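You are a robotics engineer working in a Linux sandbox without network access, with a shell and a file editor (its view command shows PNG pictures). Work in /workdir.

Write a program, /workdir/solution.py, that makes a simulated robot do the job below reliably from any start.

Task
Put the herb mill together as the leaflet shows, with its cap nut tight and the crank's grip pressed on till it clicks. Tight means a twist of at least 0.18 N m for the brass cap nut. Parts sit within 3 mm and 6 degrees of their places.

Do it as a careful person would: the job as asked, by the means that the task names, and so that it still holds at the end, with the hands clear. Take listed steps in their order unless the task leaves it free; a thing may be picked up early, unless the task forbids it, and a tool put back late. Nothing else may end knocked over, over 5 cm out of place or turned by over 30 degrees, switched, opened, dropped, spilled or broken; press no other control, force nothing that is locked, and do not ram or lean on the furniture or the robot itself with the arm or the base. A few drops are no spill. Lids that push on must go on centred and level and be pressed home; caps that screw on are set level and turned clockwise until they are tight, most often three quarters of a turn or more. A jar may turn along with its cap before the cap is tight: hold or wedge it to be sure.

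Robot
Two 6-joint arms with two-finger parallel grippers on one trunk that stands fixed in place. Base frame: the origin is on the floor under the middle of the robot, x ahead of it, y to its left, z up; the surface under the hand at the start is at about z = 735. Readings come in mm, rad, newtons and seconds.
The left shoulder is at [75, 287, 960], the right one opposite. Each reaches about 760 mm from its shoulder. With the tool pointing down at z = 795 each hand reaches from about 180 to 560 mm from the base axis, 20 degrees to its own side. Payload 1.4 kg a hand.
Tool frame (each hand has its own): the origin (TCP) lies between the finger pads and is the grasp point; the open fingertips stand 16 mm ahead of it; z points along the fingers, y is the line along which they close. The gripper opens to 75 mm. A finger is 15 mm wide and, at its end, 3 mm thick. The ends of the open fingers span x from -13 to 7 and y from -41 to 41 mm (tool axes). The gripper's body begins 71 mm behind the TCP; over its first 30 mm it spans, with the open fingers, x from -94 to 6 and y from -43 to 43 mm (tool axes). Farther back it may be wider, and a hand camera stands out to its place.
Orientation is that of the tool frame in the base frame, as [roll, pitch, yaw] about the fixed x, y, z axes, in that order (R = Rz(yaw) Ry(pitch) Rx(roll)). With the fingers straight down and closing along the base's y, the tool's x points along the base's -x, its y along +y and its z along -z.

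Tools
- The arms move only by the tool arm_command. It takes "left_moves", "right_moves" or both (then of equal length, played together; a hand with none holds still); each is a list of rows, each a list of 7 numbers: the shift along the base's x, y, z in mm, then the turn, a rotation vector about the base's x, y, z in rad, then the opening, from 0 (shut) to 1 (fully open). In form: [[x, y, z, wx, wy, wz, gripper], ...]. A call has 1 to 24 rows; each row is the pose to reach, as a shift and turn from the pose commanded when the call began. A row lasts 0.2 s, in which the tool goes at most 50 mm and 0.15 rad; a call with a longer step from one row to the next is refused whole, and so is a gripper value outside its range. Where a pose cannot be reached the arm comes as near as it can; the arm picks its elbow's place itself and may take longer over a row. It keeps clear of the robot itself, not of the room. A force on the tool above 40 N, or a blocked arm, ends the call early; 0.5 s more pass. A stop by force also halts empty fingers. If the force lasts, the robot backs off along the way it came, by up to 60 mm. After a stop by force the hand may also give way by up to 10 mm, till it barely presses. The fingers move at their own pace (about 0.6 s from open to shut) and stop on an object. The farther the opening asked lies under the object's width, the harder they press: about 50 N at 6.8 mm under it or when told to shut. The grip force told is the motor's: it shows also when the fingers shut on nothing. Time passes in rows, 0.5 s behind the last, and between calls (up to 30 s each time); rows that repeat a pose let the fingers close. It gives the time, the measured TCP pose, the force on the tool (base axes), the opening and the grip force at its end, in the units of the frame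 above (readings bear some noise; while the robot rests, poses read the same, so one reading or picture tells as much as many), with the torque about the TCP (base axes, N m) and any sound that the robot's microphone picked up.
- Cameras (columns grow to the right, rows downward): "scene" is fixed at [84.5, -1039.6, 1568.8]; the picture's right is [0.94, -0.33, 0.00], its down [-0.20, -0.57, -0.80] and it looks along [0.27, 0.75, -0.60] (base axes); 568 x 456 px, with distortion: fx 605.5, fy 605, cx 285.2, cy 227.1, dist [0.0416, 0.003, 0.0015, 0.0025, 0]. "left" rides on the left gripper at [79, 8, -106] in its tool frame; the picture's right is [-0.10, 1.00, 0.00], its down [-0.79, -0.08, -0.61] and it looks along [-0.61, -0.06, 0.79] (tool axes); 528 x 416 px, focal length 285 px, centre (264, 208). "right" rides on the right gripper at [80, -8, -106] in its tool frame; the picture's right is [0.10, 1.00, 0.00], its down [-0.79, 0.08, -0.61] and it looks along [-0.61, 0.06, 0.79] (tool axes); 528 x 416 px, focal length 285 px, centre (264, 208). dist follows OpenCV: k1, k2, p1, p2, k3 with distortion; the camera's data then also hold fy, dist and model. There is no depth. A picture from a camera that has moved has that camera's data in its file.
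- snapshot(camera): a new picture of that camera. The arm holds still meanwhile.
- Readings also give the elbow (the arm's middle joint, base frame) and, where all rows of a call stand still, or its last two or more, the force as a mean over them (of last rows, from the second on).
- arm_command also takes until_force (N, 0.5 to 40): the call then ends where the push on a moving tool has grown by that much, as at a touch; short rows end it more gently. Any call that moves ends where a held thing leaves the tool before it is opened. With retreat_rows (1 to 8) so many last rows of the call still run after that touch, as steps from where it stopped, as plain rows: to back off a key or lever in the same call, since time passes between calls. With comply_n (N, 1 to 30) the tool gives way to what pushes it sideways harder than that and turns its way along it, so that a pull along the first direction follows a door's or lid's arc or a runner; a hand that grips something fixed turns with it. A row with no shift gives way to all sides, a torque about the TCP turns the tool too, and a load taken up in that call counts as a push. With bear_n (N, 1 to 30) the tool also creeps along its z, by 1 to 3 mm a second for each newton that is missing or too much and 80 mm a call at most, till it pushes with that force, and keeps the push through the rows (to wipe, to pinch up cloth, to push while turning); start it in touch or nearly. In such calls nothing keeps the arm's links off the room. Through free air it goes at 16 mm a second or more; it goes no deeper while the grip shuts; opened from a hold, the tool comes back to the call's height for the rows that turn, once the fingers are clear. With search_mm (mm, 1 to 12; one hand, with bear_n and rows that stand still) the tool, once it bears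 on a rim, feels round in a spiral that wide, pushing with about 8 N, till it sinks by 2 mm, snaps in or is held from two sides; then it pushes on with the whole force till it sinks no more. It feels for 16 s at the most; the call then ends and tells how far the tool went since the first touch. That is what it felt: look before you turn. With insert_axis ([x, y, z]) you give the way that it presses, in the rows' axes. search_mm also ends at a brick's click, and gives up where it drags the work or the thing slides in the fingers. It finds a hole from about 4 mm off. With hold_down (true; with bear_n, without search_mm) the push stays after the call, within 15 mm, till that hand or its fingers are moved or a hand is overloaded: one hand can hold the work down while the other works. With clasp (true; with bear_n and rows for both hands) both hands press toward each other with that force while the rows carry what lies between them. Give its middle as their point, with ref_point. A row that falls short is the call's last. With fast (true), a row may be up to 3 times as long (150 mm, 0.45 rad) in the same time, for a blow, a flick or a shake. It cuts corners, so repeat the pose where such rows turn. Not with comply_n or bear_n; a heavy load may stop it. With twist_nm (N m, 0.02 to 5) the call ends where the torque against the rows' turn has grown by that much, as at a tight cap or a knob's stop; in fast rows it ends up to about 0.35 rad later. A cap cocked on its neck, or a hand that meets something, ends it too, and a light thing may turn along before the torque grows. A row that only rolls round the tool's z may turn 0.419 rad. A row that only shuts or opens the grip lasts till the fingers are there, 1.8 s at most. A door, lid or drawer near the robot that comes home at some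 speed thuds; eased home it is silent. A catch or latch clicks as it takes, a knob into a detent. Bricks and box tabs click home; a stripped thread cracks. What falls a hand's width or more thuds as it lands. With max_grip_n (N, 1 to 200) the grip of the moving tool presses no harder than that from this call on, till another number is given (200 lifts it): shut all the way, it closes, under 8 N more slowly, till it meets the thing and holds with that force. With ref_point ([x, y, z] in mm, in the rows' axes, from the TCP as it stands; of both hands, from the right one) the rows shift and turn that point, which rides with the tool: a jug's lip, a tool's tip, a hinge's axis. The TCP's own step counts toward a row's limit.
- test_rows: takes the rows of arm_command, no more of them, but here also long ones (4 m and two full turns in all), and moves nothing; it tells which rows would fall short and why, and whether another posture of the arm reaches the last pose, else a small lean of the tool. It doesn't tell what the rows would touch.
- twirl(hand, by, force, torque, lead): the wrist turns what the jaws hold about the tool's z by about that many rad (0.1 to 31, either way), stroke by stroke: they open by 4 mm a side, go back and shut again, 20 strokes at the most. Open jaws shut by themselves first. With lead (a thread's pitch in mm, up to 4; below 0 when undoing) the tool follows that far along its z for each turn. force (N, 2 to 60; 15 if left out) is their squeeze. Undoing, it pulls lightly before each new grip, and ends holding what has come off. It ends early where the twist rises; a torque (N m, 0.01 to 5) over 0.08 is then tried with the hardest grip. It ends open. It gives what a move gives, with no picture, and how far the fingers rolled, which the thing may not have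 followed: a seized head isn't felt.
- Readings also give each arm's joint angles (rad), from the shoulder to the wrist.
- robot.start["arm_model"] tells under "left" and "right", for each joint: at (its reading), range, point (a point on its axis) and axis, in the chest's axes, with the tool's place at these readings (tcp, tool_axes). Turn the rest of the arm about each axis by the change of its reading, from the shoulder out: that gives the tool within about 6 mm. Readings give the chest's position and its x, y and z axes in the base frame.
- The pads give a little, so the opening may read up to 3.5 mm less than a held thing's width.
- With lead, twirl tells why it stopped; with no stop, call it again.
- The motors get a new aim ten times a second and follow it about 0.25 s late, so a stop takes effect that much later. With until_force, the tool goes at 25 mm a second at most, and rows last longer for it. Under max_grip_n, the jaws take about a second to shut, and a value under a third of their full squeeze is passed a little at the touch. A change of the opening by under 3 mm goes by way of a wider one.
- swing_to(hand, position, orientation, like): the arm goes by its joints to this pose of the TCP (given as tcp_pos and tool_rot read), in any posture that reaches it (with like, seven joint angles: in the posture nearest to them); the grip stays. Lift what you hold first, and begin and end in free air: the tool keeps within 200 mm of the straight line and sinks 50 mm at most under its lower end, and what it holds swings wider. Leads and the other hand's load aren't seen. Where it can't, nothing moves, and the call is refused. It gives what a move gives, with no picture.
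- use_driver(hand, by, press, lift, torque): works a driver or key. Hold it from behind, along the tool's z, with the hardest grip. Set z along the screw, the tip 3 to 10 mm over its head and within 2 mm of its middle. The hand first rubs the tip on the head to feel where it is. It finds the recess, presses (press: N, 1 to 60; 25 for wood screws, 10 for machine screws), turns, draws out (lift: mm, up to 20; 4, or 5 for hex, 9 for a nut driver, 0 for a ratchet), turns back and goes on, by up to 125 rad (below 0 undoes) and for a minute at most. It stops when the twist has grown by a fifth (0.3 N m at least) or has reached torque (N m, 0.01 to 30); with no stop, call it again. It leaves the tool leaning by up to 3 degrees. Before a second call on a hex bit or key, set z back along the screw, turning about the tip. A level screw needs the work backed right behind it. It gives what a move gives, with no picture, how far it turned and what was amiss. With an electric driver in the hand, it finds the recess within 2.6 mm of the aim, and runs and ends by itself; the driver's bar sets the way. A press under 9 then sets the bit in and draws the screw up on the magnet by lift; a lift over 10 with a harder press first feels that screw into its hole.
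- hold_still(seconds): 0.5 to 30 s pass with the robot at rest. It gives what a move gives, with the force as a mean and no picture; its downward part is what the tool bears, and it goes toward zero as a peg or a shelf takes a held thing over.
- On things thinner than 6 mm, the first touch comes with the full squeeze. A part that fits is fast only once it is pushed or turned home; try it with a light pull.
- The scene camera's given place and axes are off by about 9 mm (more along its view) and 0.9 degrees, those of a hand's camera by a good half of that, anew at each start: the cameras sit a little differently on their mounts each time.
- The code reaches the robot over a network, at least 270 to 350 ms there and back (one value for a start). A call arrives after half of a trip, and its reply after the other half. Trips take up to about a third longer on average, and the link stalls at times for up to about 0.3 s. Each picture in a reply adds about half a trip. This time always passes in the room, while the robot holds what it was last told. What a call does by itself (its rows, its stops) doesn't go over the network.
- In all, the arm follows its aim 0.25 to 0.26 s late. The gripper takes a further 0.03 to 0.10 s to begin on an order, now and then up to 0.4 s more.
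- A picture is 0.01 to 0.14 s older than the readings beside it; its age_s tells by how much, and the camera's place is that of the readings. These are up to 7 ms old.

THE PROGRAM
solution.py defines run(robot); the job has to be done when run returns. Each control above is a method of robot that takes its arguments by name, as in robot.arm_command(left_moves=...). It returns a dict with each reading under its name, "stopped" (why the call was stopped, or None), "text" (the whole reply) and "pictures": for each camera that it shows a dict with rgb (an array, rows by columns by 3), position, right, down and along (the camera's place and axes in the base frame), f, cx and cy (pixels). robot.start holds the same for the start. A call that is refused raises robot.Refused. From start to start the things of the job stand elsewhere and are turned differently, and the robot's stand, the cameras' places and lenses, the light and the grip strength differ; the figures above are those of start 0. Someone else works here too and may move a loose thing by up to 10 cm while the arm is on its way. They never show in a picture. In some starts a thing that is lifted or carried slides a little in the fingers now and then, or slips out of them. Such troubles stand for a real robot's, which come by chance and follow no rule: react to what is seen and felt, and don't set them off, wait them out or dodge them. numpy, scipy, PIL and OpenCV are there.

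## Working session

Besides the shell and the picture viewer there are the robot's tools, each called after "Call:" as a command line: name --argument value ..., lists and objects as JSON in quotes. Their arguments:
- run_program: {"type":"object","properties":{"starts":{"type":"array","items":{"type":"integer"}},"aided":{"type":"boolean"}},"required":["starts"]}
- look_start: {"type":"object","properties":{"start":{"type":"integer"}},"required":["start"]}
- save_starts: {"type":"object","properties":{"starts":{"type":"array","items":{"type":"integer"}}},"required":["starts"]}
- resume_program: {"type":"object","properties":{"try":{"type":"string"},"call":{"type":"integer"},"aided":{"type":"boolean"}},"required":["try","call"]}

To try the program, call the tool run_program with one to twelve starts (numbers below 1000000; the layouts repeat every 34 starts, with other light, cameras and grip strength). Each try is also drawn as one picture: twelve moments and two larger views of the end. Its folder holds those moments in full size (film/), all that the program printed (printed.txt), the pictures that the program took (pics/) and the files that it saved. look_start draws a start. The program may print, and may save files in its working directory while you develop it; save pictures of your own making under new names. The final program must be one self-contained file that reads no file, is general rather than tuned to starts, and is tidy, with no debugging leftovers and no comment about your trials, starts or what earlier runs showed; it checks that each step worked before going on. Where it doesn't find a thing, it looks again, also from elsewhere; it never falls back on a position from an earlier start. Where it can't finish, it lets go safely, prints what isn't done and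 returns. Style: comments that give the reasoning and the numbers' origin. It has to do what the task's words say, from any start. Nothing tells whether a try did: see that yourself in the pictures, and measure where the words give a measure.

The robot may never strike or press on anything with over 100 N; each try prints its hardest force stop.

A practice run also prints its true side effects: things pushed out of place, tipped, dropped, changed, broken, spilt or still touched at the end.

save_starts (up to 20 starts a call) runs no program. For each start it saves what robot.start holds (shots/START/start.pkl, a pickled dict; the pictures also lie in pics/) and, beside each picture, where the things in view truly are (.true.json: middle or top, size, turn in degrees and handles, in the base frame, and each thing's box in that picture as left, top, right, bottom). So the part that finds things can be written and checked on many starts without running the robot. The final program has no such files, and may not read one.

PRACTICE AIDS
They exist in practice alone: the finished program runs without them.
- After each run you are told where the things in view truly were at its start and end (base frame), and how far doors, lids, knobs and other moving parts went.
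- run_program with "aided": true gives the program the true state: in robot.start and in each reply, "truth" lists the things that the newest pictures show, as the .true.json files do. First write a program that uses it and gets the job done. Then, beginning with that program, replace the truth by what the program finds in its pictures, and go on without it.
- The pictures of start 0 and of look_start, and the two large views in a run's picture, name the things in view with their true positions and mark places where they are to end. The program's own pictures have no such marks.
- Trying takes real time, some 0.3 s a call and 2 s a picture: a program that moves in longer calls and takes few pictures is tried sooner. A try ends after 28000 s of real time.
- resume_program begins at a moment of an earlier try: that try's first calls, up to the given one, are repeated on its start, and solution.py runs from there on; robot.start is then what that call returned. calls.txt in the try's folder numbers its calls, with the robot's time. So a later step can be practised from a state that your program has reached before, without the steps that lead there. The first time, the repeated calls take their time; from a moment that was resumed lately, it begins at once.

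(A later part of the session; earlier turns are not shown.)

```bash
cd /workdir; cat log.sh; for s in 13 18 7 3 0 14; do echo "#### $s"; grep -E "TROUBLE|GAVE|Error|END|!!|REFUSED|snapped|squeezed|tight\?|SLID" runs/042_start$s/say.txt | cut -c1-170 | head -32; done
```

```text
# log.sh dirglob from-pattern width [grep -v pattern]
for d in $1; do echo "#### $d"; cat $d/say.txt | sed 's/array//g; s/np.float64//g; s/, \+/,/g; s/\[ \+/[/g; s/  \+/ /g; s/(.TRUE.,(/T/g' | sed -n "/${2:-.}/,\$p" | grep -v "${4:-zzzz}" | cut -c1-${3:-200}; done
#### 13
[150 437/64]   !! arm_command stopped in row 14 (right hand): the arm was blocked; the commanded pose is now the measured one ['stopped in row 14 (right hand): the arm wa
[423 1187/125] SLID [-0.3  0.1 -0.2 -0.5 -1.   0.1] 0.7825763 0.93616754 ('TRUE', array([-0.2,  4.2, 72.8]), 146.0, 1)
[760 2676/211]   !! arm_command stopped in row 7 (left hand): the torque grew by the amount asked; the commanded pose is now the measured one ['stopped in row 7 (left han
[768 2706/212]   !! arm_command stopped in row 3 (left hand): the torque grew by the amount asked; the commanded pose is now the measured one ['stopped in row 3 (left han
[776 2736/214]   !! arm_command stopped in row 3 (left hand): the torque grew by the amount asked; the commanded pose is now the measured one ['stopped in row 3 (left han
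[805 2852/216] tight? [0.75, 0.87, 0.89] 0 {'body': 86, 'rank': 88} [-0.6  0.   0.5 -1.4 -1.1  0. ] ('TRUE', array([2.1, 0.8, 0.2]), 40.0, 1) ('TRUE', array([34.8, -1.7, 
[866 3027/235]   !! arm_command None ['heard: snap']
[877 3065/242] snapped? True
[884 3097/245] squeezed right 0.00 80.00 -90.00 43.60 False ('TRUE', array([71. , -3.4,  0.6]), 124.0, 2) ('TRUE', array([2.8, 0.1, 0.2]), 42.0, 2)
[886 3101/245] TROUBLE the grip does not click
[889 3103/245] snapped? False
[895 3126/248] squeezed right -15.00 80.00 -90.00 43.40 False ('TRUE', array([71. , -3.4,  0.6]), 124.0, 2) ('TRUE', array([2.8, 0.1, 0.2]), 42.0, 2)
[897 3130/248] TROUBLE the grip does not click
[900 3133/248] snapped? False
[906 3160/251] squeezed right -15.00 80.00 -90.00 43.70 False ('TRUE', array([71. , -3.4, -0.4]), 124.0, 2) ('TRUE', array([3.5, 0.9, 0.2]), 42.0, 2)
[908 3164/251] TROUBLE the grip does not click
[911 3167/251] snapped? False
[917 3192/254] squeezed right -15.00 80.00 -90.00 43.40 False ('TRUE', array([70.2, -2.7,  0.6]), 124.0, 2) ('TRUE', array([2.1, 0.8, 0.2]), 42.0, 2)
[919 3196/254] TROUBLE the grip does not click
[922 3199/254] snapped? False
[928 3224/256] squeezed right -15.00 80.00 -90.00 43.70 False ('TRUE', array([71. , -3.4, -0.4]), 124.0, 2) ('TRUE', array([3.5, 0.9, 0.2]), 42.0, 2)
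[930 3228/256] TROUBLE the grip does not click
[933 3231/256] snapped? False
[939 3255/260] squeezed right -15.00 80.00 -90.00 43.60 False ('TRUE', array([70.2, -2.7,  0.6]), 123.0, 1) ('TRUE', array([2.1, 0.8, 0.2]), 42.0, 1)
[941 3258/260] TROUBLE the grip does not click
[944 3262/260] GAVE UP pressing the grip on the grip does not click
[991 3355/268] SLID [-0.8  0.2 -3.3  0.4  0.7  0.2] 0.59016055 0.8209302 ('TRUE', array([   9.4, -125.5,   22.2]), 9.0, 6)
[1041 3587/307] END ('creen', (array([0.7, 0.7, 0. ]), -147.0, 0)) (' burr', (array([ 0. ,  0. , -0.2]), 179.0, 0)) (' burr', (array([ 1.5, -1.3,  0.7]), 90.0, 1)) ('oppe
#### 18
[97 358/68] TROUBLE no hand can take the cone burr from where it lies to where it belongs
[110 402/80] TROUBLE no hand can take the cone burr from where it lies to where it belongs
[123 461/102] TROUBLE no hand can take the cone burr from where it lies to where it belongs
[136 522/122] TROUBLE no hand can take the cone burr from where it lies to where it belongs
[149 577/143] TROUBLE no hand can take the cone burr from where it lies to where it belongs
[196 708/173] TROUBLE no hand can take the cone burr from where it lies to where it belongs
[199 719/173] GAVE UP setting up the mill body no hand can take the cone burr from where it lies to where it belongs
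[203 726/173] END ('creen', (array([-132.8,   80.1,  -58. ]), 13.0, 0)) (' burr', (array([-231.3,  -78.8,  -61.2]), 16.0, 0)) (' burr', (array([ 144.9,  150.6, -126.3]), 
#### 7
[119 377/47] SLID [-1.3  1.7 -0.  -0.6 -0.3  2.2] 0.6373022 0.86850524 ('TRUE', array([ -18.8, -211.4,  -60. ]), 62.0, 2)
[527 1611/168]   !! arm_command stopped in row 12 (right hand): the held thing left the tool; the commanded pose is now the measured one ['stopped in row 12 (right hand):
[527 1611/168] TROUBLE the crank slipped out of the fingers
[554 1691/191] TROUBLE no hand can take the crank from where it lies to where it belongs
[579 1776/211] TROUBLE no hand can take the crank from where it lies to where it belongs
[642 1994/232]   !! arm_command stopped in row 7 (left hand): the held thing left the tool; the commanded pose is now the measured one ['stopped in row 7 (left hand): the
[642 1994/232] TROUBLE the crank slipped out of the fingers
[967 3337/311]   !! arm_command stopped in row 13 (left hand): the torque grew by the amount asked; the commanded pose is now the measured one ['stopped in row 13 (left h
[975 3358/312]   !! arm_command stopped in row 3 (left hand): the torque grew by the amount asked; the commanded pose is now the measured one ['stopped in row 3 (left han
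[983 3378/313]   !! arm_command stopped in row 4 (left hand): the torque grew by the amount asked; the commanded pose is now the measured one ['stopped in row 4 (left han
[1012 3495/316] tight? [0.85, 0.89, 0.88] 0 {'body': 92, 'rank': 92} [-1.  -0.3  1.4 -1.3  1.3 -0. ] ('TRUE', array([3.5, 1.9, 0.2]), -70.0, 2) ('TRUE', array([35.8, -1.3
[1055 3618/327]   !! arm_command None ['heard: snap']
[1066 3668/336] snapped? True
[1074 3710/339] squeezed right -30.00 80.00 -90.00 43.50 False ('TRUE', array([70.8, -5.4,  0.6]), 108.0, 2) ('TRUE', array([2.6, 1.4, 0.2]), -68.0, 2)
[1076 3716/339] TROUBLE the grip does not click
[1079 3720/339] snapped? False
[1085 3750/342] squeezed right -30.00 80.00 -90.00 43.90 False ('TRUE', array([71.7, -4.9, -0.4]), 108.0, 3) ('TRUE', array([4. , 1. , 0.2]), -68.0, 2)
[1087 3756/342] TROUBLE the grip does not click
[1090 3760/342] snapped? False
[1096 3791/345] squeezed right -30.00 80.00 -90.00 44.30 False ('TRUE', array([73.1, -5.3, -1.4]), 108.0, 3) ('TRUE', array([4.9, 1.5, 0.2]), -68.0, 3)
[1098 3796/345] TROUBLE the grip does not click
[1101 3800/345] snapped? False
[1107 3829/348] squeezed right -30.00 80.00 -90.00 43.50 False ('TRUE', array([73.1, -5.3, -0.4]), 108.0, 3) ('TRUE', array([4.5, 0.1, 0.2]), -68.0, 3)
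[1109 3833/348] TROUBLE the grip does not click
[1112 3837/348] snapped? False
[1119 3866/351] squeezed right 15.00 80.00 90.00 43.80 False ('TRUE', array([73.5, -6.2, -1.4]), 108.0, 3) ('TRUE', array([ 4.9, -0.8,  0.2]), -68.0, 3)
[1121 3873/351] TROUBLE the grip does not click
[1124 3876/351] snapped? False
[1131 3905/355] squeezed right -30.00 80.00 -90.00 44.10 False ('TRUE', array([72.2, -5.8,  0.6]), 108.0, 2) ('TRUE', array([ 3.6, -0.4,  0.2]), -67.0, 2)
[1133 3909/355] TROUBLE the grip does not click
[1136 3912/355] GAVE UP pressing the grip on the grip does not click
[1152 3948/359] TROUBLE the catch box slipped out of the fingers
#### 3
[91 301/51] SLID [-0.9  1.3 -0.2 -0.1 -0.1  1.8] 0.63773245 0.8858091 ('TRUE', array([-235.9,  154.8,  -55. ]), -154.0, 0)
[267 828/100]   !! arm_command stopped in row 10 (left hand): the held thing left the tool; the commanded pose is now the measured one ['stopped in row 10 (left hand): th
[267 828/100] TROUBLE the ring burr slipped out of the fingers
[459 1312/143]   !! arm_command stopped in row 10 (right hand): the held thing left the tool; the commanded pose is now the measured one ['heard: thud', 'stopped in row 1
[459 1312/143] TROUBLE the hopper lid slipped out of the fingers
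[652 1933/192] TROUBLE a pose is out of reach
[665 1961/198] TROUBLE no hand can take the brass cap nut from where it lies to where it belongs
[678 1991/203] TROUBLE no hand can take the brass cap nut from where it lies to where it belongs
[691 2020/209] TROUBLE no hand can take the brass cap nut from where it lies to where it belongs
[706 2052/211] TROUBLE a pose is out of reach
[732 2106/214] TROUBLE there is no free place for the brass cap nut
[740 2123/214] GAVE UP putting the brass cap nut in place there is no free place for the brass cap nut
[744 2132/214] END ('creen', (array([0., 0., 0.]), -59.0, 0)) (' burr', (array([ 0. ,  0. , -0.2]), 0.0, 0)) (' burr', (array([0. , 0. , 0.7]), 3.0, 0)) ('opper', (array(
#### 0
[208 604/97] TROUBLE the mill body is not to be found
[289 774/123] TROUBLE the mill body is not to be found
[503 1272/173] SLID [ 0.3 -2.7 -0.5 -0.3  0.   0.5] 0.5257975 0.8897542 ('TRUE', array([ -60.9, -186.4,  -52. ]), 79.0, 1)
[933 3082/291]   !! arm_command stopped in row 9 (left hand): the torque grew by the amount asked; the commanded pose is now the measured one ['stopped in row 9 (left han
[941 3107/292]   !! arm_command stopped in row 3 (left hand): the torque grew by the amount asked; the commanded pose is now the measured one ['stopped in row 3 (left han
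[949 3127/293]   !! arm_command stopped in row 3 (left hand): the torque grew by the amount asked; the commanded pose is now the measured one ['stopped in row 3 (left han
[978 3235/296] tight? [0.38, 0.39, 0.47] 0 {'body': 85, 'rank': 88} [-1.2 -0.2  1.5 -1.1 -0.5  0. ] ('TRUE', array([2.6, 1.5, 0.2]), 113.0, 2) ('TRUE', array([35. , -0.6,
[1025 3364/312]   !! arm_command None ['heard: snap']
[1036 3412/320] snapped? True
[1044 3440/323] squeezed right -30.00 80.00 -90.00 43.80 False ('TRUE', array([71. , -2.9,  0.6]), 104.0, 1) ('TRUE', array([2.2, 0.1, 0.2]), 113.0, 1)
[1046 3444/323] TROUBLE the grip does not click
[1049 3447/323] snapped? False
[1055 3474/327] squeezed right -30.00 80.00 -90.00 44.10 False ('TRUE', array([72.7, -1.9, -0.4]), 104.0, 3) ('TRUE', array([4.5, 0.3, 0.2]), 114.0, 3)
[1057 3479/327] TROUBLE the grip does not click
[1060 3482/327] snapped? False
[1067 3522/331] squeezed right 15.00 80.00 90.00 43.60 False ('TRUE', array([73.2, -2.8, -0.4]), 104.0, 3) ('TRUE', array([ 3.6, -0.2,  0.2]), 114.0, 2)
[1069 3528/331] TROUBLE the grip does not click
[1072 3532/331] snapped? False
[1078 3563/334] squeezed right 15.00 80.00 90.00 43.90 False ('TRUE', array([73.2, -2.8, -0.4]), 104.0, 3) ('TRUE', array([ 5. , -0.6,  0.2]), 114.0, 2)
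[1080 3570/334] TROUBLE the grip does not click
[1083 3574/334] snapped? False
[1090 3603/337] squeezed right -30.00 80.00 -90.00 43.80 False ('TRUE', array([71.8, -2.4,  0.6]), 104.0, 2) ('TRUE', array([ 3.6, -0.2,  0.2]), 114.0, 2)
[1092 3608/337] TROUBLE the grip does not click
[1095 3612/337] snapped? False
[1101 3640/341] squeezed right -30.00 80.00 -90.00 43.90 False ('TRUE', array([72.7, -1.9, -0.4]), 104.0, 3) ('TRUE', array([ 3.6, -0.2,  0.2]), 114.0, 2)
[1103 3644/341] TROUBLE the grip does not click
[1106 3649/341] GAVE UP pressing the grip on the grip does not click
[1157 3797/354]   !! arm_command None ["left hand out of reach, approached as far as the arm can: row 2 (row 2: the arm would meet the robot's body; short by 5.0 mm and 0
[1160 3806/356]   !! arm_command None ["left hand out of reach, approached as far as the arm can: row 7 (row 7: the arm would meet the robot's body; short by 3.0 mm and 0
[1163 3816/359]   !! arm_command None ["left hand out of reach, approached as far as the arm can: row 3 (row 3: the arm would meet the robot's body; short by 4.0 mm and 0
[1167 3844/362]   !! arm_command None ["left hand out of reach, approached as far as the arm can: row 6 (row 6: the arm would meet the robot's body; short by 4.0 mm and 0
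[1201 4057/385] TROUBLE the catch box is not all the way in
#### 14
[109 357/62] TROUBLE the mill body slipped out of the fingers
[190 551/100] TROUBLE the mill body is not to be found
[271 761/145] TROUBLE the mill body is not to be found
[388 996/179] TROUBLE the mill body does not stand where it should
[830 2298/298] TROUBLE the crank is not where it was
[859 2380/316] TROUBLE no hand can take the crank from where it lies to where it belongs
[1165 3562/384]   !! arm_command stopped in row 14 (left hand): the torque grew by the amount asked; the commanded pose is now the measured one ['stopped in row 14 (left 
[1173 3585/385]   !! arm_command stopped in row 3 (left hand): the torque grew by the amount asked; the commanded pose is now the measured one ['stopped in row 3 (left ha
[1181 3610/386]   !! arm_command stopped in row 4 (left hand): the torque grew by the amount asked; the commanded pose is now the measured one ['stopped in row 4 (left ha
[1210 3752/388] tight? [0.76, 0.74, 0.74] 0 {'body': 87, 'rank': 86} [ 0.4 -0.2  0.7 -1.7 -0.2  0. ] ('TRUE', array([2.1, 0.7, 0.2]), 114.0, 1) ('TRUE', array([34.6, -0.7
[1261 3901/405]   !! arm_command None ['heard: snap']
[1272 3964/413] snapped? True
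[1280 4013/416] squeezed right -30.00 90.00 -90.00 42.40 False ('TRUE', array([70.7, -1.4,  0.6]), -122.0, 2) ('TRUE', array([2.8, 1.4, 0.2]), 116.0, 2)
[1282 4018/416] TROUBLE the grip does not click
[1285 4022/416] snapped? False
[1291 4054/419] squeezed right -15.00 80.00 -90.00 43.70 False ('TRUE', array([70.7, -1.4,  0.6]), -122.0, 2) ('TRUE', array([2.1, 0.7, 0.2]), 116.0, 2)
[1293 4058/419] TROUBLE the grip does not click
[1296 4062/419] snapped? False
[1302 4093/422] squeezed right -15.00 80.00 -90.00 43.90 False ('TRUE', array([70. , -2.1,  0.6]), -122.0, 2) ('TRUE', array([2.1, 0.7, 0.2]), 116.0, 2)
[1304 4097/422] TROUBLE the grip does not click
[1307 4101/422] snapped? False
[1313 4130/426] squeezed right -15.00 80.00 -90.00 43.70 False ('TRUE', array([71.4, -2.1, -0.4]), -122.0, 2) ('TRUE', array([2.1, 0.7, 0.2]), 116.0, 2)
[1315 4134/426] TROUBLE the grip does not click
[1318 4138/426] snapped? False
[1324 4167/429] squeezed right -15.00 80.00 -90.00 43.90 False ('TRUE', array([70.7, -1.4, -0.4]), -122.0, 2) ('TRUE', array([2.8, 1.4, 0.2]), 117.0, 2)
[1326 4172/429] TROUBLE the grip does not click
[1329 4175/429] snapped? False
[1335 4205/431] squeezed right -15.00 80.00 -90.00 43.70 False ('TRUE', array([70. , -2.1,  0.6]), -122.0, 2) ('TRUE', array([2.1, 0.7, 0.2]), 117.0, 2)
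[1337 4209/431] TROUBLE the grip does not click
[1340 4213/431] GAVE UP pressing the grip on the grip does not click
[1369 4300/437]   !! arm_command None ['the right forearm leant on something, up to 4 N: ']
[1370 4313/437]   !! arm_command None ['the right forearm leant on something, up to 10 N: ']
```

```bash
cd /workdir; sh log.sh 'runs/042_start13' 'STEP putting the catch' 200; sh log.sh 'runs/042_start7' 'STEP putting the catch' 200;  sh log.sh 'runs/042_start0' 'STEP putting the catch' 200; sh log.sh 'runs/042_start14' 'STEP putting the catch' 200; for s in 13 7 0 14; do tail -1 runs/042_start$s/say.txt | sed 's/array//g; s/ \+/ /g'; done
```

```text
#### runs/042_start13
[947 3265/260] STEP putting the catch box in place
[947 3269/264] == catch box right lean 0 final False 11.29 [366.8 -87.2 744. ]
[950 3276/264] found off by [2. 0.9 -0.1 -0.3 0.8 0.2]
[951 3278/264] crept right [0. 0. 0. 0. 0. 6.]
[958 3289/265] took [0.6 0.4 1. -0.3 -0.6 0.2] 53.80
[960 3294/265] lifted 0.652002 [0.2 0.1 0. -0.1 0.1 0.1]
[967 3314/266] == catch box left lean 30 final True 4.29 [326.3 230.6 757.4]
[970 3319/266] found off by [-0.9 -2.7 1. -1.1 1.1 -0.4]
[975 3325/266] crept left [0. 0. 3.6 -8.6 0. 0. ]
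[986 3342/267] took [-0.3 1.2 -0.6 1. -0.1 0. ] 54.20
[988 3345/267] lifted 0.76073456 [-0.1 -0.2 -0. 0.1 -0. -0.1]
[991 3355/268] SLID [-0.8 0.2 -3.3 0.4 0.7 0.2] 0.59016055 0.8209302 T[9.4,-125.5,22.2]),9.0,6)
[997 3372/272] box (-3.3,-14,9,9) [-1.8 -15.1 9. ] [-2.9 -0.8 -0. ] {'body': 88,' box': 80} T[6.7,-115.1,11.2]),10.0,4)
[1000 3384/275] box (-3.3,-13,-2,9) [-5.4 -7.5 1.7] [-2.2 -0. -0. ] {'body': 91,'rank': 57,' box': 70} T[2.1,-108.2,3.2]),10.0,3)
[1003 3401/277] box (-3.3,2,-2,9) [-8.8 1.7 1.6] [-2.6 -0.1 0. ] {'body': 93,'rank': 58,' box': 77} T[0.3,-99.8,4.2]),11.0,4)
[1007 3431/280] box (3,12,-2,5) [-1.9 2.7 1.5] [-2. 0.1 0. ] {'body': 93,'rank': 52,' box': 78} T[5.2,-98.9,3.2]),10.0,3)
[1012 3452/283] box (-3.3,-14,9,9) [0.4 -11. 9.7] [-3.1 1.4 0. ] {'body': 93,'rank': 53,' box': 74} T[-5.5,-110.7,12.2]),-7.0,4)
[1015 3460/286] box (-3.3,-13,-2,9) [1.2 -8.1 1.5] [-2.2 0.8 -0. ] {'body': 93,'rank': 61,' box': 75} T[-7.1,-108. ,3.2]),-9.0,3)
[1018 3474/289] box (-3.3,2,-2,9) [0.7 0.8 0.2] [-3.7 0.1 -0. ] {'body': 95,'rank': 59,' box': 70} T[-6.1,-99.5,3.2]),-8.0,4)
[1022 3499/291] box (3,12,-2,5) [0.3 13.3 0.1] [-2.4 -0.1 0. ] {'body': 91,'rank': 52,' box': 72} T[-4.6,-87.3,2.2]),-6.0,2)
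[1030 3535/301] sits? catch box 0.73 0.35 [0.5 -0.4 -0.2 0.8 0.6 -0. ] T[0.8,-82.8,-0.8]),1.0,4)
[1030 3535/301] STEP pushing the catch box home
[1030 3535/302] push 1.17 [(120,10,-50),(120,10,-50)]
[1033 3561/302] pushed [-6.1 4.8 2.2] [2.6 -30.8 16.6]
[1039 3581/307] sits? catch box 0.90 0.85 [-0.6 -0.9 0.6 -2.8 0.3 0. ] T[0.4,-21.9,-0.8]),0.0,0)
[1041 3587/307] END ('creen',(([0.7,0.7,0. ]),-147.0,0)) (' burr',(([0. ,0. ,-0.2]),179.0,0)) (' burr',(([1.5,-1.3,0.7]),90.0,1)) ('opper',(([1.4,0.1,-0. ]),-5.0,0)) ('r lid',(([1.4,0.1,-0.2]),150.0,0
#### runs/042_start7
[1139 3915/355] STEP putting the catch box in place
[1139 3918/358] == catch box right lean -10 final False 18.27 [321.2 -84.7 744. ]
[1142 3925/358] found off by [1.3 2.1 0.8 0.1 0.8 -0.2]
[1151 3945/359] took [-0.7 -0.4 -0.9 -1.2 -1.1 -0.2] 10.10
[1152 3948/359] TROUBLE the catch box slipped out of the fingers
[1153 3948/359] !! arm_command stopped in row 1 (right hand): the held thing left the tool; the commanded pose is now the measured one ['stopped in row 1 (right hand): the held thing left the tool; th
[1161 3961/361] seen catch box 0.73 (([218.7,-212. ,764.4]),-163,2) ('TRUE',[227.0,-211.0,763.0],-162.0,0)
[1165 3971/364] seen catch box 0.68 (([218.8,-212.6,765.1]),-163,1) ('TRUE',[227.0,-211.0,763.0],-162.0,0)
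[1165 3975/368] == catch box right lean -30 final False 18.00 [321.2 -84.7 744. ]
[1167 3984/368] found off by [0.2 -0.9 -2.1 -2.2 -0.3 0.2]
[1181 4023/369] took [3. 0.3 -0.9 -0.5 -1.1 0.8] 54.20
[1183 4030/369] lifted 0.72544533 [0.5 -0.1 0.2 -0. 0.2 0.3]
[1190 4059/369] == catch box left lean 30 final True 4.03 [307.8 166.2 754.3]
[1194 4067/370] found off by [4. -7.2 -5.9 -1. 0.9 -0.4]
[1202 4082/370] took [-0.1 -0. -0.5 0.7 -0.8 0.5] 54.20
[1204 4087/371] lifted 0.679509 [-0. -0.3 -0. 0.2 -0. 0.1]
[1213 4121/377] box (-3.3,-14,9,9) [-0.6 -13.2 9.9] [-2.9 -0.1 0. ] {'body': 87,'rank': 95,' box': 84} T[6.9,-115.2,12.2]),9.0,4)
[1214 4125/377] !! arm_command None ["left hand out of reach,approached as far as the arm can: row 2 (row 2: the arm would meet the robot's body; short by 3.0 mm and 0.017 rad)"]
[1216 4131/380] box (-3.3,-13,-2,9) [-0.8 -12.1 8.4] [-2.8 -0.3 0. ] {'body': 88,'rank': 94,' box': 76} T[7.3,-113.9,10.2]),9.0,4)
[1219 4149/383] box (-3.3,2,-2,9) [-0.9 2.9 1. ] [-2.1 0.1 -0. ] {'body': 88,'rank': 92,' box': 79} T[8.3,-99.5,2.2]),11.0,3)
[1223 4178/385] box (3,12,-2,5) [0.8 3.8 0.3] [-0.5 0.1 0. ] {'body': 88,'rank': 92,' box': 86} T[7.8,-98.6,0.2]),9.0,0)
[1228 4205/388] box (-3.3,-14,9,9) [2.5 -9.6 12.3] [-1.5 -0.3 -0. ] {'body': 88,'rank': 92,' box': 82} T[-2.4,-111.1,13.2]),-6.0,2)
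[1231 4218/390] box (-3.3,-13,-2,9) [3.3 -5.5 1.6] [-1.4 0.5 -0. ] {'body': 87,'rank': 90,' box': 75} T[-4.4,-107.6,2.2]),-8.0,2)
[1234 4239/392] box (-3.3,2,-2,9) [3. 2.1 1.4] [-2.2 -0.4 0. ] {'body': 89,'rank': 95,' box': 78} T[-3.8,-100.4,2.2]),-7.0,3)
[1238 4278/395] box (3,12,-2,5) [1.7 10.4 1.8] [-2.6 -1.4 0. ] {'body': 88,'rank': 95,' box': 85} T[-2.3,-92.8,3.2]),-2.0,4)
[1246 4333/402] sits? catch box 0.61 12.67 [1.4 -12.7 -1.6 0.9 1.2 -0. ] T[2.5,-91.2,-1.8]),2.0,5)
[1246 4333/402] TROUBLE the catch box does not sit in its place
[1256 4356/407] sits? catch box 0.74 3.21 [1.4 -3.2 -0.2 0.3 0.9 0. ] T[2.5,-91.2,-1.8]),2.0,5)
[1256 4356/407] Error Traceback (most recent call last):
 File "solution.py",line 2567,in run
 try: action()
 ~~~~~~^^
 File "solution.py",line 2482,in persist
 if part and self.recheck(part):
 ~~~~~~~~~~~~^^^^^^
 File "solution.py",line 2496,in recheck
 self.mounted += [part] * seated
 ~~~~~~~^~~~~~~~
TypeError: can't multiply sequence by non-int of type 'numpy.bool'

#### runs/042_start0
[1109 3653/341] STEP putting the catch box in place
[1109 3657/345] == catch box right lean 0 final False 11.94 [320. -37.3 744. ]
[1112 3668/345] found off by [0.1 -0.2 0.1 0.7 -0.1 -0.2]
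[1123 3696/346] took [0.7 -0.6 -0.3 -0.5 0.6 -0.6] 54.20
[1125 3702/346] lifted 0.6570213 [-0.1 -0.2 -0. -0. -0. -0. ]
[1132 3729/347] == catch box left lean 30 final True 4.81 [308.4 203.9 752.4]
[1135 3737/347] found off by [-1.1 -1.8 0. -0.9 0.9 -0.6]
[1145 3757/348] took [0.4 -0.5 0.7 0.9 -1.3 0.3] 54.20
[1147 3762/348] lifted 0.61004055 [-0.1 0.5 0. -0.3 -0. -0. ]
[1156 3794/354] box (-3.3,-14,9,9) [-3.2 -14.1 10.2] [-2.8 -0.6 -0. ] {'body': 87,'grip': 44,' box': 74} T[4.7,-116.2,12.2]),11.0,5)
[1157 3797/354] !! arm_command None ["left hand out of reach,approached as far as the arm can: row 2 (row 2: the arm would meet the robot's body; short by 5.0 mm and 0.0 rad)"]
[1159 3802/356] box (-3.3,-13,-2,9) [-2.6 -14. 10.6] [-2.6 -0.7 0. ] {'body': 85,'grip': 47,' box': 74} T[4.7,-116.2,12.2]),11.0,4)
[1160 3806/356] !! arm_command None ["left hand out of reach,approached as far as the arm can: row 7 (row 7: the arm would meet the robot's body; short by 3.0 mm and 0.0 rad)"]
[1162 3811/359] box (-3.3,2,-2,9) [-1.5 0.1 4.8] [-2.3 0.3 -0. ] {'body': 87,'grip': 42,' box': 70} T[6.7,-103.5,6.2]),12.0,4)
[1163 3816/359] !! arm_command None ["left hand out of reach,approached as far as the arm can: row 3 (row 3: the arm would meet the robot's body; short by 4.0 mm and 0.0 rad)"]
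[1166 3833/362] box (3,12,-2,5) [-0.3 2.1 -5.2] [-5.5 0.6 0. ] {'body': 80,'grip': 48,' box': 59} T[7.6,-97.2,0.2]),11.0,1)
[1167 3844/362] !! arm_command None ["left hand out of reach,approached as far as the arm can: row 6 (row 6: the arm would meet the robot's body; short by 4.0 mm and 0.017 rad)"]
[1172 3879/365] box (-3.3,-14,9,9) [1.1 -2.3 23.3] [2.6 -0.9 0. ] {'body': 78,'grip': 49,' box': 70} T[-8. ,-106.2,19.2]),-6.0,2)
[1175 3896/367] box (-3.3,-13,-2,9) [4.2 -5.2 6.1] [-0.6 0.4 0. ] {'body': 85,'grip': 43,' box': 70} T[-3.4,-108.2,5.2]),-7.0,2)
[1178 3914/370] box (-3.3,2,-2,9) [4.3 2.5 2.3] [-2.6 -0.4 0. ] {'body': 83,' box': 68} T[-6.1,-99.4,3.2]),-9.0,3)
[1182 3944/373] box (3,12,-2,5) [5.6 19.1 3.9] [-0.4 -1.8 -0. ] {'body': 80,' box': 73} T[-3.5,-84. ,2.2]),-5.0,1)
[1191 4007/380] sits? catch box 0.62 1.67 [0.8 -1.7 -0.2 0.3 1.2 0. ] T[1.2,-80.1,-0.8]),2.0,4)
[1191 4007/380] STEP pushing the catch box home
[1191 4007/381] push 3.35 [(30,50,-10),(30,50,10)]
[1195 4034/381] pushed [-7.1 7.8 8.3] [15.2 -57.8 9.7]
[1201 4057/385] sits? catch box 0.72 30.60 [-0.4 -30.6 0.5 0.4 -0.3 -0. ] T[-0.5,-51.1,-0.8]),-2.0,0)
[1201 4057/385] TROUBLE the catch box is not all the way in
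[1204 4062/385] !! arm_command None ["left hand out of reach,approached as far as the arm can: row 5 (row 5: the arm would meet the robot's body; short by 7.0 mm and 0.0 rad)"]
[1205 4064/386] push 1.92 [(120,0,-50),(120,10,-50)]
[1208 4077/386] pushed [-0.9 6.9 1.9] [5. -31.4 14.7]
[1214 4097/391] sits? catch box 0.77 1.73 [-0.1 -1.7 0.1 -0.2 1.2 -0. ] T[1.3,-22.3,-0.8]),0.0,0)
[1216 4105/391] END ('creen',(([0.,0.,0.]),-35.0,0)) (' burr',(([0.5,-0.9,-0.2]),178.0,0)) (' burr',(([1.4,-0.4,0.7]),-7.0,2)) ('opper',(([1.4,-0.4,-0. ]),136.0,0)) ('r lid',(([1.4,-0.4,-0.2]),-115.0,
#### runs/042_start14
[1343 4217/431] STEP putting the catch box in place
[1343 4222/435] == catch box right lean 50 final False 16.41 [391.6 -60.5 744. ]
[1346 4230/436] found off by [2.9 2.6 -1.4 -0.6 -0.7 -0.8]
[1351 4244/436] crept right [0. 0. 8.8 0. 0. -2.8]
[1353 4257/437] crept right [0. 0. -4.4 7.7 0. 0. ]
[1354 4261/437] crept right [0. -2.3 9.2 0. 0. 0. ]
[1355 4266/437] crept right [0. 0. -9.9 10.8 0. 0. ]
[1357 4270/437] crept right [0. -3.7 14.2 0. 0. 0. ]
[1364 4284/437] took [0. 0.7 1.2 -0.8 0.9 0.1] 10.00
[1366 4289/437] lifted 0.6658937 [-0.1 0.2 0.1 0.1 -0. 0.2]
[1369 4300/437] !! arm_command None ['the right forearm leant on something,up to 4 N: ']
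[1370 4313/437] !! arm_command None ['the right forearm leant on something,up to 10 N: ']
[1371 4319/437] !! arm_command None ['the right forearm leant on something,up to 9 N: ']
[1373 4325/438] == catch box left lean 30 final True 4.26 [325.5 206.8 755.6]
[1377 4333/438] found off by [0.1 1.8 -0.2 -0. 0.7 1.7]
[1382 4340/438] crept left [0. 0. 8.6 0. 0. 0. ]
[1388 4350/439] took [-0. -0.2 0.6 0.1 -0.3 0.4] 54.10
[1390 4354/439] lifted 0.70487505 [-0. -0.2 -0. 0.1 0. 0.1]
[1399 4387/445] box (-3.3,-14,9,9) [-2.5 -14.6 8.7] [-3. 1.2 -0. ] {'body': 86,' nut': 42,' box': 78} T[4.9,-116.7,10.2]),10.0,4)
[1402 4402/447] box (-3.3,-13,-2,9) [-4.4 -10.5 2.2] [-2.2 0.9 -0. ] {'body': 84,' nut': 25,' box': 75} T[2.8,-113.1,3.2]),11.0,3)
[1405 4423/449] box (-3.3,2,-2,9) [-6.2 3.1 1.9] [-2.7 -0.5 0. ] {'body': 85,' nut': 46,' box': 83} T[1.4,-99. ,3.2]),12.0,4)
[1409 4452/451] box (3,12,-2,5) [-6.1 2.5 1. ] [-3. 0.1 -0. ] {'body': 85,' nut': 42,' box': 83} T[0.7,-99.7,3.2]),10.0,4)
[1414 4474/453] box (-3.3,-14,9,9) [2.8 -11.3 9.1] [-3.2 -0.1 -0. ] {'body': 85,' nut': 39,' box': 92} T[-4.9,-112.4,11.2]),-7.0,4)
[1417 4485/456] box (-3.3,-13,-2,9) [2.8 -10.3 1.3] [-2.5 0.8 -0. ] {'body': 87,'rank': 44,' box': 91} T[-7.1,-111.7,2.2]),-9.0,3)
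[1420 4497/458] box (-3.3,2,-2,9) [0.6 2.3 1. ] [-2.5 0.1 -0. ] {'body': 84,'rank': 31,' nut': 48,' box': 88} T[-7.8,-99.7,2.2]),-8.0,3)
[1424 4517/461] box (3,12,-2,5) [0.2 11.7 0.8] [-2.8 -0.7 0. ] {'body': 84,'rank': 37,' nut': 49,' box': 91} T[-4.2,-90.5,2.2]),-6.0,3)
[1432 4557/470] sits? catch box 0.65 -1.46 [-0.1 1.4 -0.3 0.9 1.3 0. ] T[-0.7,-81.3,-0.8]),0.0,4)
[1432 4557/470] STEP pushing the catch box home
[1432 4558/470] push 1.92 [(120,0,-50),(120,10,-50)]
[1435 4572/470] pushed [-1.7 10.8 4.5] [4.7 -41.2 22.5]
[1441 4586/475] sits? catch box 0.74 31.70 [0.6 -31.7 1. -1.6 1.1 -0. ] T[1.2,-53.1,-0.8]),0.0,0)
[1441 4586/475] TROUBLE the catch box is not all the way in
[1445 4591/476] push 1.08 [(150,0,-40),(150,0,-40)]
[1448 4600/476] pushed [-4.1 2.7 2.2] [-0.9 -26.1 12.6]
[1454 4614/480] sits? catch box 0.80 1.26 [-0.3 -1.3 -0.2 -0.8 2. -0. ] T[1. ,-21.2,-0.8]),0.0,0)
[1456 4618/480] END ('creen',(([0.,0.,0.]),-13.0,0)) (' burr',(([0. ,0. ,-0.2]),179.0,0)) (' burr',(([1.4,-0. ,0.7]),80.0,2)) ('opper',(([0.7,0.7,-0. ]),-90.0,0)) ('r lid',(([1.4,-0. ,-0.2]),6.0,0)) (
[1041 3587/307] END ('creen', (([0.7, 0.7, 0. ]), -147.0, 0)) (' burr', (([ 0. , 0. , -0.2]), 179.0, 0)) (' burr', (([ 1.5, -1.3, 0.7]), 90.0, 1)) ('opper', (([ 1.4, 0.1, -0. ]), -5.0, 0)) ('r lid', (([ 1.4, 0.1, -0.2]), 150.0, 0)) ('pacer', (([2.8, 0.1, 0.2]), -138.0, 0)) ('crank', (([36.9, -2.3, 0.5]), -4.0, 2)) ('p nut', (([4.2, 0.2, 0.2]), 41.0, 2)) (' grip', (([71.8, -5.4, 0.6]), 123.0, 2)) ('h box', (([ 0.4, -21.9, -0.8]), 0.0, 0))

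[1216 4105/391] END ('creen', (([0., 0., 0.]), -35.0, 0)) (' burr', (([ 0.5, -0.9, -0.2]), 178.0, 0)) (' burr', (([ 1.4, -0.4, 0.7]), -7.0, 2)) ('opper', (([ 1.4, -0.4, -0. ]), 136.0, 0)) ('r lid', (([ 1.4, -0.4, -0.2]), -115.0, 0)) ('pacer', (([ 2.7, -0.7, 0.2]), 172.0, 0)) ('crank', (([36.3, -1. , 0.5]), -1.0, 2)) ('p nut', (([ 3.6, -0.2, 0.2]), 115.0, 2)) (' grip', (([71.8, -2.4, -0.4]), 105.0, 2)) ('h box', (([ 1.3, -22.3, -0.8]), 0.0, 0))
[1456 4618/480] END ('creen', (([0., 0., 0.]), -13.0, 0)) (' burr', (([ 0. , 0. , -0.2]), 179.0, 0)) (' burr', (([ 1.4, -0. , 0.7]), 80.0, 2)) ('opper', (([ 0.7, 0.7, -0. ]), -90.0, 0)) ('r lid', (([ 1.4, -0. , -0.2]), 6.0, 0)) ('pacer', (([ 2.8, -0. , 0.2]), 115.0, 0)) ('crank', (([36. , -1.3, 0.5]), -3.0, 2)) ('p nut', (([3.5, 0.6, 0.2]), 116.0, 2)) (' grip', (([71.4, -3.4, -0.4]), -122.0, 2)) ('h box', (([ 1. , -21.2, -0.8]), 0.0, 0))
```

```bash
cd /workdir; sh log.sh 'runs/042_start13' 'STEP setting' 170 'crept' | head -24;  sh log.sh 'runs/042_start0' 'STEP setting' 170 crept | awk '/STEP putting the brass screen/{exit}1' | tail -32; sh log.sh 'runs/042_start14' 'STEP setting' 170 crept | awk '/STEP putting the brass screen/{exit}1' 
```

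```text
#### runs/042_start13
[73 213/43] STEP setting up the mill body
[73 213/44] station [400. 150. 744.] ['brass screen']
[73 214/45] == brass screen left lean 20 final True 2.00 [574.4 103.9 744. ]
[76 230/45] found off by [2. 0.1 -0.4 -0. 1.1 -0. ]
[84 243/46] took [-0.2 0.1 -0.1 0.4 -0. -0.1] 16.70
[86 247/46] lifted 0.88095236 [0.2 -0.2 0.1 0.1 0.2 -0.1]
[93 272/47] == draw mill right 40 inf [-47.5 0.4 4.1 0. -0.1 0. ]
[96 284/48] found off by [0.1 1.6 -1.1 0.1 0.6 0.2]
[110 315/49] took [-0.2 -0.2 0.1 0.2 -0.2 -0.2] 7.80
[120 346/53] seen mill body 0.87 (([593.8,-134.9,783.3]),24,3) ('TRUE',[595.0,-122.0,785.0],25.0,3)
[124 360/58] seen mill body 0.64 (([594. ,-134.4,783.7]),23,2) ('TRUE',[595.0,-122.0,785.0],25.0,3)
[124 364/61] == mill body right lean 30 final False 10.14 [435. 106.9 744. ]
[126 373/62] found off by [-0.8 0.5 -1.3 -0.1 1. 0.7]
[144 413/63] took [0.3 -0.2 -0.8 0. -0.3 0.1] 7.30
[146 421/63] lifted 0.775058 [-0.8 -0.5 0.2 0.5 -0.5 0.4]
[150 437/64] !! arm_command stopped in row 14 (right hand): the arm was blocked; the commanded pose is now the measured one ['stopped in row 14 (right hand): the arm was 
[153 445/64] == mill body left lean 0 final True 0.00 [400. 150. 744.]
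[157 454/65] found off by [1.8 0.1 0.2 -0.1 0.9 -1. ]
[164 470/66] took [0.3 -0.5 0.5 -0.4 0. 0.5] 7.60
[166 475/66] lifted 0.8879958 [-0.3 -0.1 -0.1 0. -0.1 0.1]
[178 526/70] seen mill body 0.17 (([396.5,154.2,786.8]),131,1) ('TRUE',[390.0,159.0,786.0],-138.0,0)
[184 543/74] seen mill body 0.95 (([394.5,152.1,786.8]),-138,0) ('TRUE',[390.0,159.0,786.0],-138.0,0)
[188 557/78] seen mill body 0.88 (([395. ,151.7,786.1]),-138,0) ('TRUE',[390.0,159.0,786.0],-138.0,0)
[78 268/62] found off by [0.8 0.9 -0.9 0.4 0.7 0. ]
[93 304/62] took [0.1 -0.6 0.7 0.1 -0.2 -0.1] 15.50
[95 309/62] lifted 0.6098945 [-0.2 -0.2 -0.1 0.2 0.4 0. ]
[103 344/63] == mill body right lean 30 final True 3.00 [400. 150. 744.]
[105 348/64] found off by [0.5 0.2 -0.1 0.2 -0.1 0.1]
[116 375/65] took [-0.7 -0.3 -0.7 0. -0.1 0.1] 7.40
[118 381/65] lifted 0.69079965 [-0.2 -0.2 0.1 0. -0.1 -0.1]
[130 421/69] seen mill body 0.08 (([381. ,164.1,786. ]),87,0) ('TRUE',[394.0,147.0,786.0],-119.0,0)
[136 438/72] seen mill body 0.80 (([397.9,148.9,784.5]),-118,0) ('TRUE',[394.0,147.0,786.0],-119.0,0)
[140 450/76] seen mill body 0.08 (([400.9,180.8,785.7]),140,0) ('TRUE',[394.0,147.0,786.0],-119.0,0)
[169 511/85] seen mill body 0.80 (([396.9,149.2,784.5]),-118,0) ('TRUE',[394.0,147.0,786.0],-119.0,0)
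[174 527/85] seen mill body 0.00 False ('TRUE',[394.0,147.0,786.0],-119.0,0)
[203 582/93] seen mill body 0.79 (([397. ,148.8,784.5]),-118,0) ('TRUE',[394.0,147.0,786.0],-119.0,0)
[208 604/97] seen mill body 0.13 (([425.3,135.1,788.3]),151,1) ('TRUE',[394.0,147.0,786.0],-119.0,0)
[208 604/97] TROUBLE the mill body is not to be found
[217 625/100] seen mill body 0.85 (([396.6,150.6,784.9]),-118,0) ('TRUE',[394.0,147.0,786.0],-119.0,0)
[221 639/104] seen mill body 0.09 (([399. ,123.3,785.9]),53,1) ('TRUE',[394.0,147.0,786.0],-119.0,0)
[250 695/112] seen mill body 0.76 (([397.1,148.8,784.3]),-118,0) ('TRUE',[394.0,147.0,786.0],-119.0,0)
[255 706/112] seen mill body 0.00 False ('TRUE',[394.0,147.0,786.0],-119.0,0)
[284 759/120] seen mill body 0.79 (([397. ,148.9,784.2]),-118,0) ('TRUE',[394.0,147.0,786.0],-119.0,0)
[289 774/123] seen mill body 0.15 (([396.6,146.6,786.5]),144,1) ('TRUE',[394.0,147.0,786.0],-119.0,0)
[289 774/123] TROUBLE the mill body is not to be found
[298 792/126] seen mill body 0.80 (([397.7,150.4,784.8]),-118,0) ('TRUE',[394.0,147.0,786.0],-119.0,0)
[302 804/133] seen mill body 0.79 (([397.5,150. ,784.9]),-118,0) ('TRUE',[394.0,147.0,786.0],-119.0,0)
[302 805/133] == mill body left lean 0 final True 0.00 [400. 150. 744.]
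[305 818/134] found off by [0.3 -2.7 -1.4 -0.3 0.4 -0.3]
[322 853/135] took [-1. -0.1 -0.8 0.4 0.9 0. ] 8.00
[324 859/135] lifted 0.8619955 [0.2 1.6 0.2 -0.9 0.1 0. ]
[335 883/138] seen mill body 0.12 (([404.3,130.7,781.1]),163,0) ('TRUE',[393.0,147.0,786.0],-120.0,0)
[341 895/140] seen mill body 0.74 (([397.5,147.4,784.6]),-120,0) ('TRUE',[393.0,147.0,786.0],-120.0,0)
[345 906/144] seen mill body 0.54 (([397.3,147.4,784.8]),-120,1) ('TRUE',[393.0,147.0,786.0],-120.0,0)
[345 906/144] mill [-3.1 -2.4 0.2 0.1 0.1 -0.5] ('TRUE',[393.0,147.0,786.0],-120.0,0)
#### runs/042_start14
[73 230/57] STEP setting up the mill body
[73 230/57] station [400. 140. 744.] ['brass screen']
[73 232/58] == brass screen left lean 0 final True 0.00 [342.8 -106.4 744. ]
[76 260/59] found off by [-0.6 -1. 0.3 -0. 0.1 0. ]
[84 279/59] took [0.2 -0. -0.1 0.8 2.3 0.1] 15.90
[86 284/59] lifted 0.7251432 [-0.1 -0.5 0. 0.2 -0.1 -0. ]
[94 317/61] == mill body left lean 0 final True 0.00 [400. 140. 744.]
[96 321/61] found off by [0.5 -0.8 0.9 -0.6 1.2 0. ]
[106 342/62] took [0. -0.1 1.2 0.1 -0.2 -0. ] 7.20
[108 350/62] lifted 0.87956345 [-0.2 -0.5 -0. 0.3 -0.1 -0. ]
[109 357/62] TROUBLE the mill body slipped out of the fingers
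[118 384/75] seen mill body 0.33 (([399.7,121.6,787.8]),-86,0) ('TRUE',[411.0,109.0,786.0],-86.0,0)
[122 405/81] seen mill body 0.32 (([405.9,120.9,784.3]),96,0) ('TRUE',[411.0,109.0,786.0],-86.0,0)
[151 459/86] seen mill body 0.92 (([399.5,119.7,785.6]),-84,0) ('TRUE',[411.0,109.0,786.0],-86.0,0)
[156 476/90] seen mill body 0.07 (([437.1,133.4,784.8]),-78,1) ('TRUE',[411.0,109.0,786.0],-86.0,0)
[185 530/96] seen mill body 0.92 (([399.7,119.4,785.4]),-84,0) ('TRUE',[411.0,109.0,786.0],-86.0,0)
[190 551/100] seen mill body 0.08 (([421.7,98.2,785. ]),-56,0) ('TRUE',[411.0,109.0,786.0],-86.0,0)
[190 551/100] TROUBLE the mill body is not to be found
[199 593/120] seen mill body 0.45 (([404.9,120.1,785.9]),-84,1) ('TRUE',[411.0,109.0,786.0],-86.0,0)
[203 621/127] seen mill body 0.09 (([441.1,118.7,789.3]),120,0) ('TRUE',[411.0,109.0,786.0],-86.0,0)
[232 678/132] seen mill body 0.93 (([399.5,119.6,785.5]),-84,0) ('TRUE',[411.0,109.0,786.0],-86.0,0)
[237 696/136] seen mill body 0.09 (([413.6,147.6,784.3]),15,1) ('TRUE',[411.0,109.0,786.0],-86.0,0)
[266 744/140] seen mill body 0.93 (([399.6,119.4,785.8]),-84,0) ('TRUE',[411.0,109.0,786.0],-86.0,0)
[271 761/145] seen mill body 0.07 (([439.5,155.5,786.1]),-82,0) ('TRUE',[411.0,109.0,786.0],-86.0,0)
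[271 761/145] TROUBLE the mill body is not to be found
[280 781/148] seen mill body 0.79 (([400. ,120.1,786.3]),-84,0) ('TRUE',[411.0,109.0,786.0],-86.0,0)
[284 792/153] seen mill body 0.09 (([370.8,145.4,787.5]),91,0) ('TRUE',[411.0,109.0,786.0],-86.0,0)
[313 838/157] seen mill body 0.92 (([399.3,119.6,785.7]),-84,0) ('TRUE',[411.0,109.0,786.0],-86.0,0)
[318 853/160] seen mill body 0.06 (([495. ,81. ,785.2]),72,0) ('TRUE',[411.0,109.0,786.0],-86.0,0)
[347 897/164] seen mill body 0.93 (([399.4,119.8,785.7]),-84,0) ('TRUE',[411.0,109.0,786.0],-86.0,0)
[352 910/167] seen mill body 0.86 (([399.1,119. ,785.4]),-84,0) ('TRUE',[411.0,109.0,786.0],-86.0,0)
[352 911/167] == mill body left lean 0 final True 0.00 [400. 140. 744.]
[354 918/168] found off by [0.7 1.3 -0. -0. 1.1 -0.1]
[365 939/169] took [-0.5 0.1 -1.2 0.4 0.3 -0.2] 7.20
[367 944/169] lifted 0.88896096 [0.4 -0.5 0.1 0.3 0.2 -0. ]
[378 972/172] seen mill body 0.14 (([425.3,162.5,787.3]),-134,0) ('TRUE',[412.0,125.0,786.0],-136.0,0)
[384 985/175] seen mill body 0.69 (([400.2,134.1,785.6]),-134,0) ('TRUE',[412.0,125.0,786.0],-136.0,0)
[388 996/179] seen mill body 0.48 (([401.7,132.6,784.9]),45,1) ('TRUE',[412.0,125.0,786.0],-136.0,0)
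[388 996/179] mill [1.2 -7.1 0.1 -0.1 -0.1 -179.2] ('TRUE',[412.0,125.0,786.0],-136.0,0)
[388 996/179] TROUBLE the mill body does not stand where it should
[397 1012/182] seen mill body 0.86 (([400.4,135.4,785.5]),-134,0) ('TRUE',[412.0,125.0,786.0],-136.0,0)
[401 1023/186] seen mill body 0.42 (([399.4,135.1,785.8]),-134,1) ('TRUE',[412.0,125.0,786.0],-136.0,0)
[401 1023/187] == mill body left lean 0 final True 0.00 [400. 140. 744.]
[403 1030/187] found off by [1.2 0.5 1. 0.5 -1. -0. ]
[411 1043/188] took [0.3 -0. 0.1 -0.3 0.1 -0.1] 7.30
[413 1048/189] lifted 0.88721216 [-0.1 -0.7 -0. 0.4 -0. -0. ]
[424 1074/191] seen mill body 0.12 (([403.5,113.3,780. ]),-27,0) ('TRUE',[411.0,125.0,786.0],-135.0,0)
[430 1085/195] seen mill body 0.69 (([398.4,133.8,785.2]),-133,0) ('TRUE',[411.0,125.0,786.0],-135.0,0)
[434 1095/200] seen mill body 0.19 (([399. ,123.4,781.9]),-126,1) ('TRUE',[411.0,125.0,786.0],-135.0,0)
[463 1139/204] seen mill body 0.86 (([399.2,135.3,785.7]),-133,0) ('TRUE',[411.0,125.0,786.0],-135.0,0)
[468 1151/208] seen mill body 0.06 (([504.5,113.4,786. ]),60,0) ('TRUE',[411.0,125.0,786.0],-135.0,0)
[497 1188/212] seen mill body 0.85 (([399.1,135.1,785.8]),-133,0) ('TRUE',[411.0,125.0,786.0],-135.0,0)
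[502 1200/216] seen mill body 0.78 (([399.1,135.5,785.9]),-133,0) ('TRUE',[411.0,125.0,786.0],-135.0,0)
[502 1200/216] mill [-1.5 -4.6 0.1 -0.1 0.8 1.6] ('TRUE',[411.0,125.0,786.0],-135.0,0)
```

```bash
cd /workdir; cat rp.py; cat dl.py | head -60; cat sh.py; cat tr.py
```

```text
# replays the pictures of a run's exploration with its final calibration
exec(open('dl.py').read())
def replay(d,key='cal',a=0,b=None):
    R=Run(d); W=world(R,key,Job); A={x.hand:x for x in W.arms}; V=[]
    for i,(n,k,r) in enumerate(R.L[:b or R.S[key]['call']+1]):
        if 'left_opening' in r:
            for x in W.arms: x.read(r)
        if n=='snapshot' and i>=a: x=A[k['camera']]; v=View(x,r['pictures'][x.hand]); v.add_hand(W.other(x)); v.i=i; V.append(v)
    return R,W,V
def true_place(P): return ''
import glob,os
for f in sorted(glob.glob('/workdir/src/*.py')): exec(compile(open(f).read(),f,'exec'))
from dv import load,snaps,mos
import pickle,time
BYNAME={p.name:p for p in PARTS+[MILL]}
def truth(L):
    T={}
    for n,k,r in L:
        for t in r.get('truth',[]): T[t['name']]=t
    return T
def tpose(t):
    P=BYNAME[t['name']]; T=at(*t['centre'],t['yaw'])
    return T@pose(-P.middle)
def views(L):
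    A={h:Arm(SimpleNamespace(start=L[0][2]),h) for h in BASES}; out=[]
    for i,(n,k,r) in enumerate(L):
        if 'left_opening' in r:
            for a in A.values(): a.read(r)
        if n=='snapshot' and k['camera']!='scene':
            v=View(A[k['camera']],r['pictures'][k['camera']]); v.tag=k.get('tag',''); v.i=i; out.append(v)
    return A,out
def show(v,items,out=400,half=None,text='',gamma=0.7):
    U=[v.project(apply(T,v.outline(sh,T)[0])) for sh,T in items]
    if len(U[0])==0: c=v.centre; half=264
    else: lo,hi=U[0].min(0),U[0].max(0); c=(lo+hi)/2; half=half or (hi-lo).max()/2+12
    k=out/(2*half); M=np.array([[-k,0,out/2+k*(c[0]-0.5)],[0,-k,out/2+k*(c[1]-0.5)]])
    im=cv2.warpAffine(np.ascontiguousarray(v.rgb[:,:,::-1]),M,(out,out),flags=cv2.INTER_CUBIC); im=(255*(im/255.)**gamma).astype(np.uint8)
    for u,col in zip(U,[(0,255,0),(255,255,0),(255,0,255),(0,128,255)]*5):
        for p in u: cv2.circle(im,tuple(np.round((out/2-k*(p-c))*16).astype(int).tolist()),10,col,-1,cv2.LINE_AA,4)
    cv2.putText(im,text,(4,14),0,0.5,(0,255,255),1); return im

ALL={p.name:p for p in globals().values() if isinstance(p,Part)}
class Run:
    def __init__(s,d):
        d=sorted(glob.glob(d))[-1]; s.d=d; s.L=load(d); s.N,s.S=pickle.load(open(d+'/notes.pkl','rb'))
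    def view(s,i):
        n,k,r=s.L[i]; h=k['camera']; st=s.L[0][2]
        a=Arm(SimpleNamespace(start={**st,'pictures':{h:r['pictures'][h]}}),h)
        a.read([x[2] for x in s.L[:i] if 'left_opening' in x[2]][-1])
        ns=[n for n in s.N if n['i']==i]
        if ns: a.errors,a.mount,a.motor=ns[0]['errors'],ns[0]['mount'],ns[0]['motor']
        v=View(a,r['pictures'][h]); v.notes=ns; (vars(v).update(camera=ns[-1]['camera'],tool=ns[-1]['tool']) if ns and 'camera' in ns[-1] else 0); v.truth={t['name']:t for t in r.get('truth',[])}; v.i=i; return v
    def draw(s,i,part=None,half=None,out=420,plain=False,gamma=0.7):
        v=s.view(i); U=[]
        for n in v.notes:
            v.blockers=[(ALL[b].shape,B) for b,B in n['blockers']]; U.append((n['part'],v.project(apply(n['pose'],v.outline(ALL[n['part']].shape,n['pose'])[0])),n))
        sel=[u for u in U if part is None or part in u[0]]
        if sel: n=sel[0][2]; u=v.project(apply(n['pose'],ALL[n['part']].shape.cloud)); u=np.clip(u,0,[528,416]); c=(u.min(0)+u.max(0))/2; half=half or np.ptp(u,axis=0).max()/2+15
        else: c=v.centre; half=half or 264
        k=out/(2*half); M=np.array([[-k,0,out/2+k*(c[0]-0.5)],[0,-k,out/2+k*(c[1]-0.5)]])
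        im=cv2.warpAffine(np.ascontiguousarray(v.rgb[:,:,::-1]),M,(out,out),flags=cv2.INTER_CUBIC); im=(255*(im/255.)**gamma).astype(np.uint8)
        if not plain:
            for (_,u,_),col in zip(U,[(0,255,0),(255,255,0),(255,0,255),(0,128,255)]*5):
                for p in u: cv2.circle(im,tuple(np.round((out/2-k*(p-c))*16).astype(int).tolist()),8,col,-1,cv2.LINE_AA,4)
        cv2.putText(im,f"{i} "+' '.join(f"{u[2]['share']:.2f}" for u in U),(4,14),0,0.5,(0,255,255),1); return im

def world(R,key,cls=None):
    st=R.S[key]; L=R.L; last=[r for n,k,r in L[:st['call']+1] if 'left_opening' in r][-1]
    start={**last,'pictures':L[0][2]['pictures']}
    for p in start['pictures'].values(): p.setdefault('rgb',None)
from dl import *
import sys
ims=[]; cols=3
for arg in sys.argv[1:]:
    if arg.startswith('runs/'): R=Run(arg); continue
    if arg.startswith('cols='): cols=int(arg[5:]); continue
    p=(arg.split(':')+['','',''])[:4]; ims.append(R.draw(int(p[0]),p[1] or None,float(p[2]) if p[2] else None,plain=bool(p[3])))
mos(ims,'v/a.png',cols)
import sys
exec(open('dl.py').read())
R=Run(sys.argv[1]); a,b=int(sys.argv[2]),int(sys.argv[3]); names=sys.argv[4:]
for i in range(a,b+1):
    n,k,r=R.L[i]
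    if n=='snapshot': print(i,'snap',k['camera'],[(t['name'][-5:],t['centre'],t['yaw'],t['tilt']) for t in r.get('truth',[]) if any(w in t['name'] for w in names)])
    elif 'refused' in r: print(i,r)
    else:
        h='left' if 'left_moves' in k or k.get('hand')=='left' else 'right'
        print(i,n[:5],h,len(k.get(h+'_moves',[])),np.round(r[h+'_tcp_pos']),np.degrees(r[h+'_tool_rot']).round(),r[h+'_opening'],r[h+'_force'],r.get('heard',''))
```

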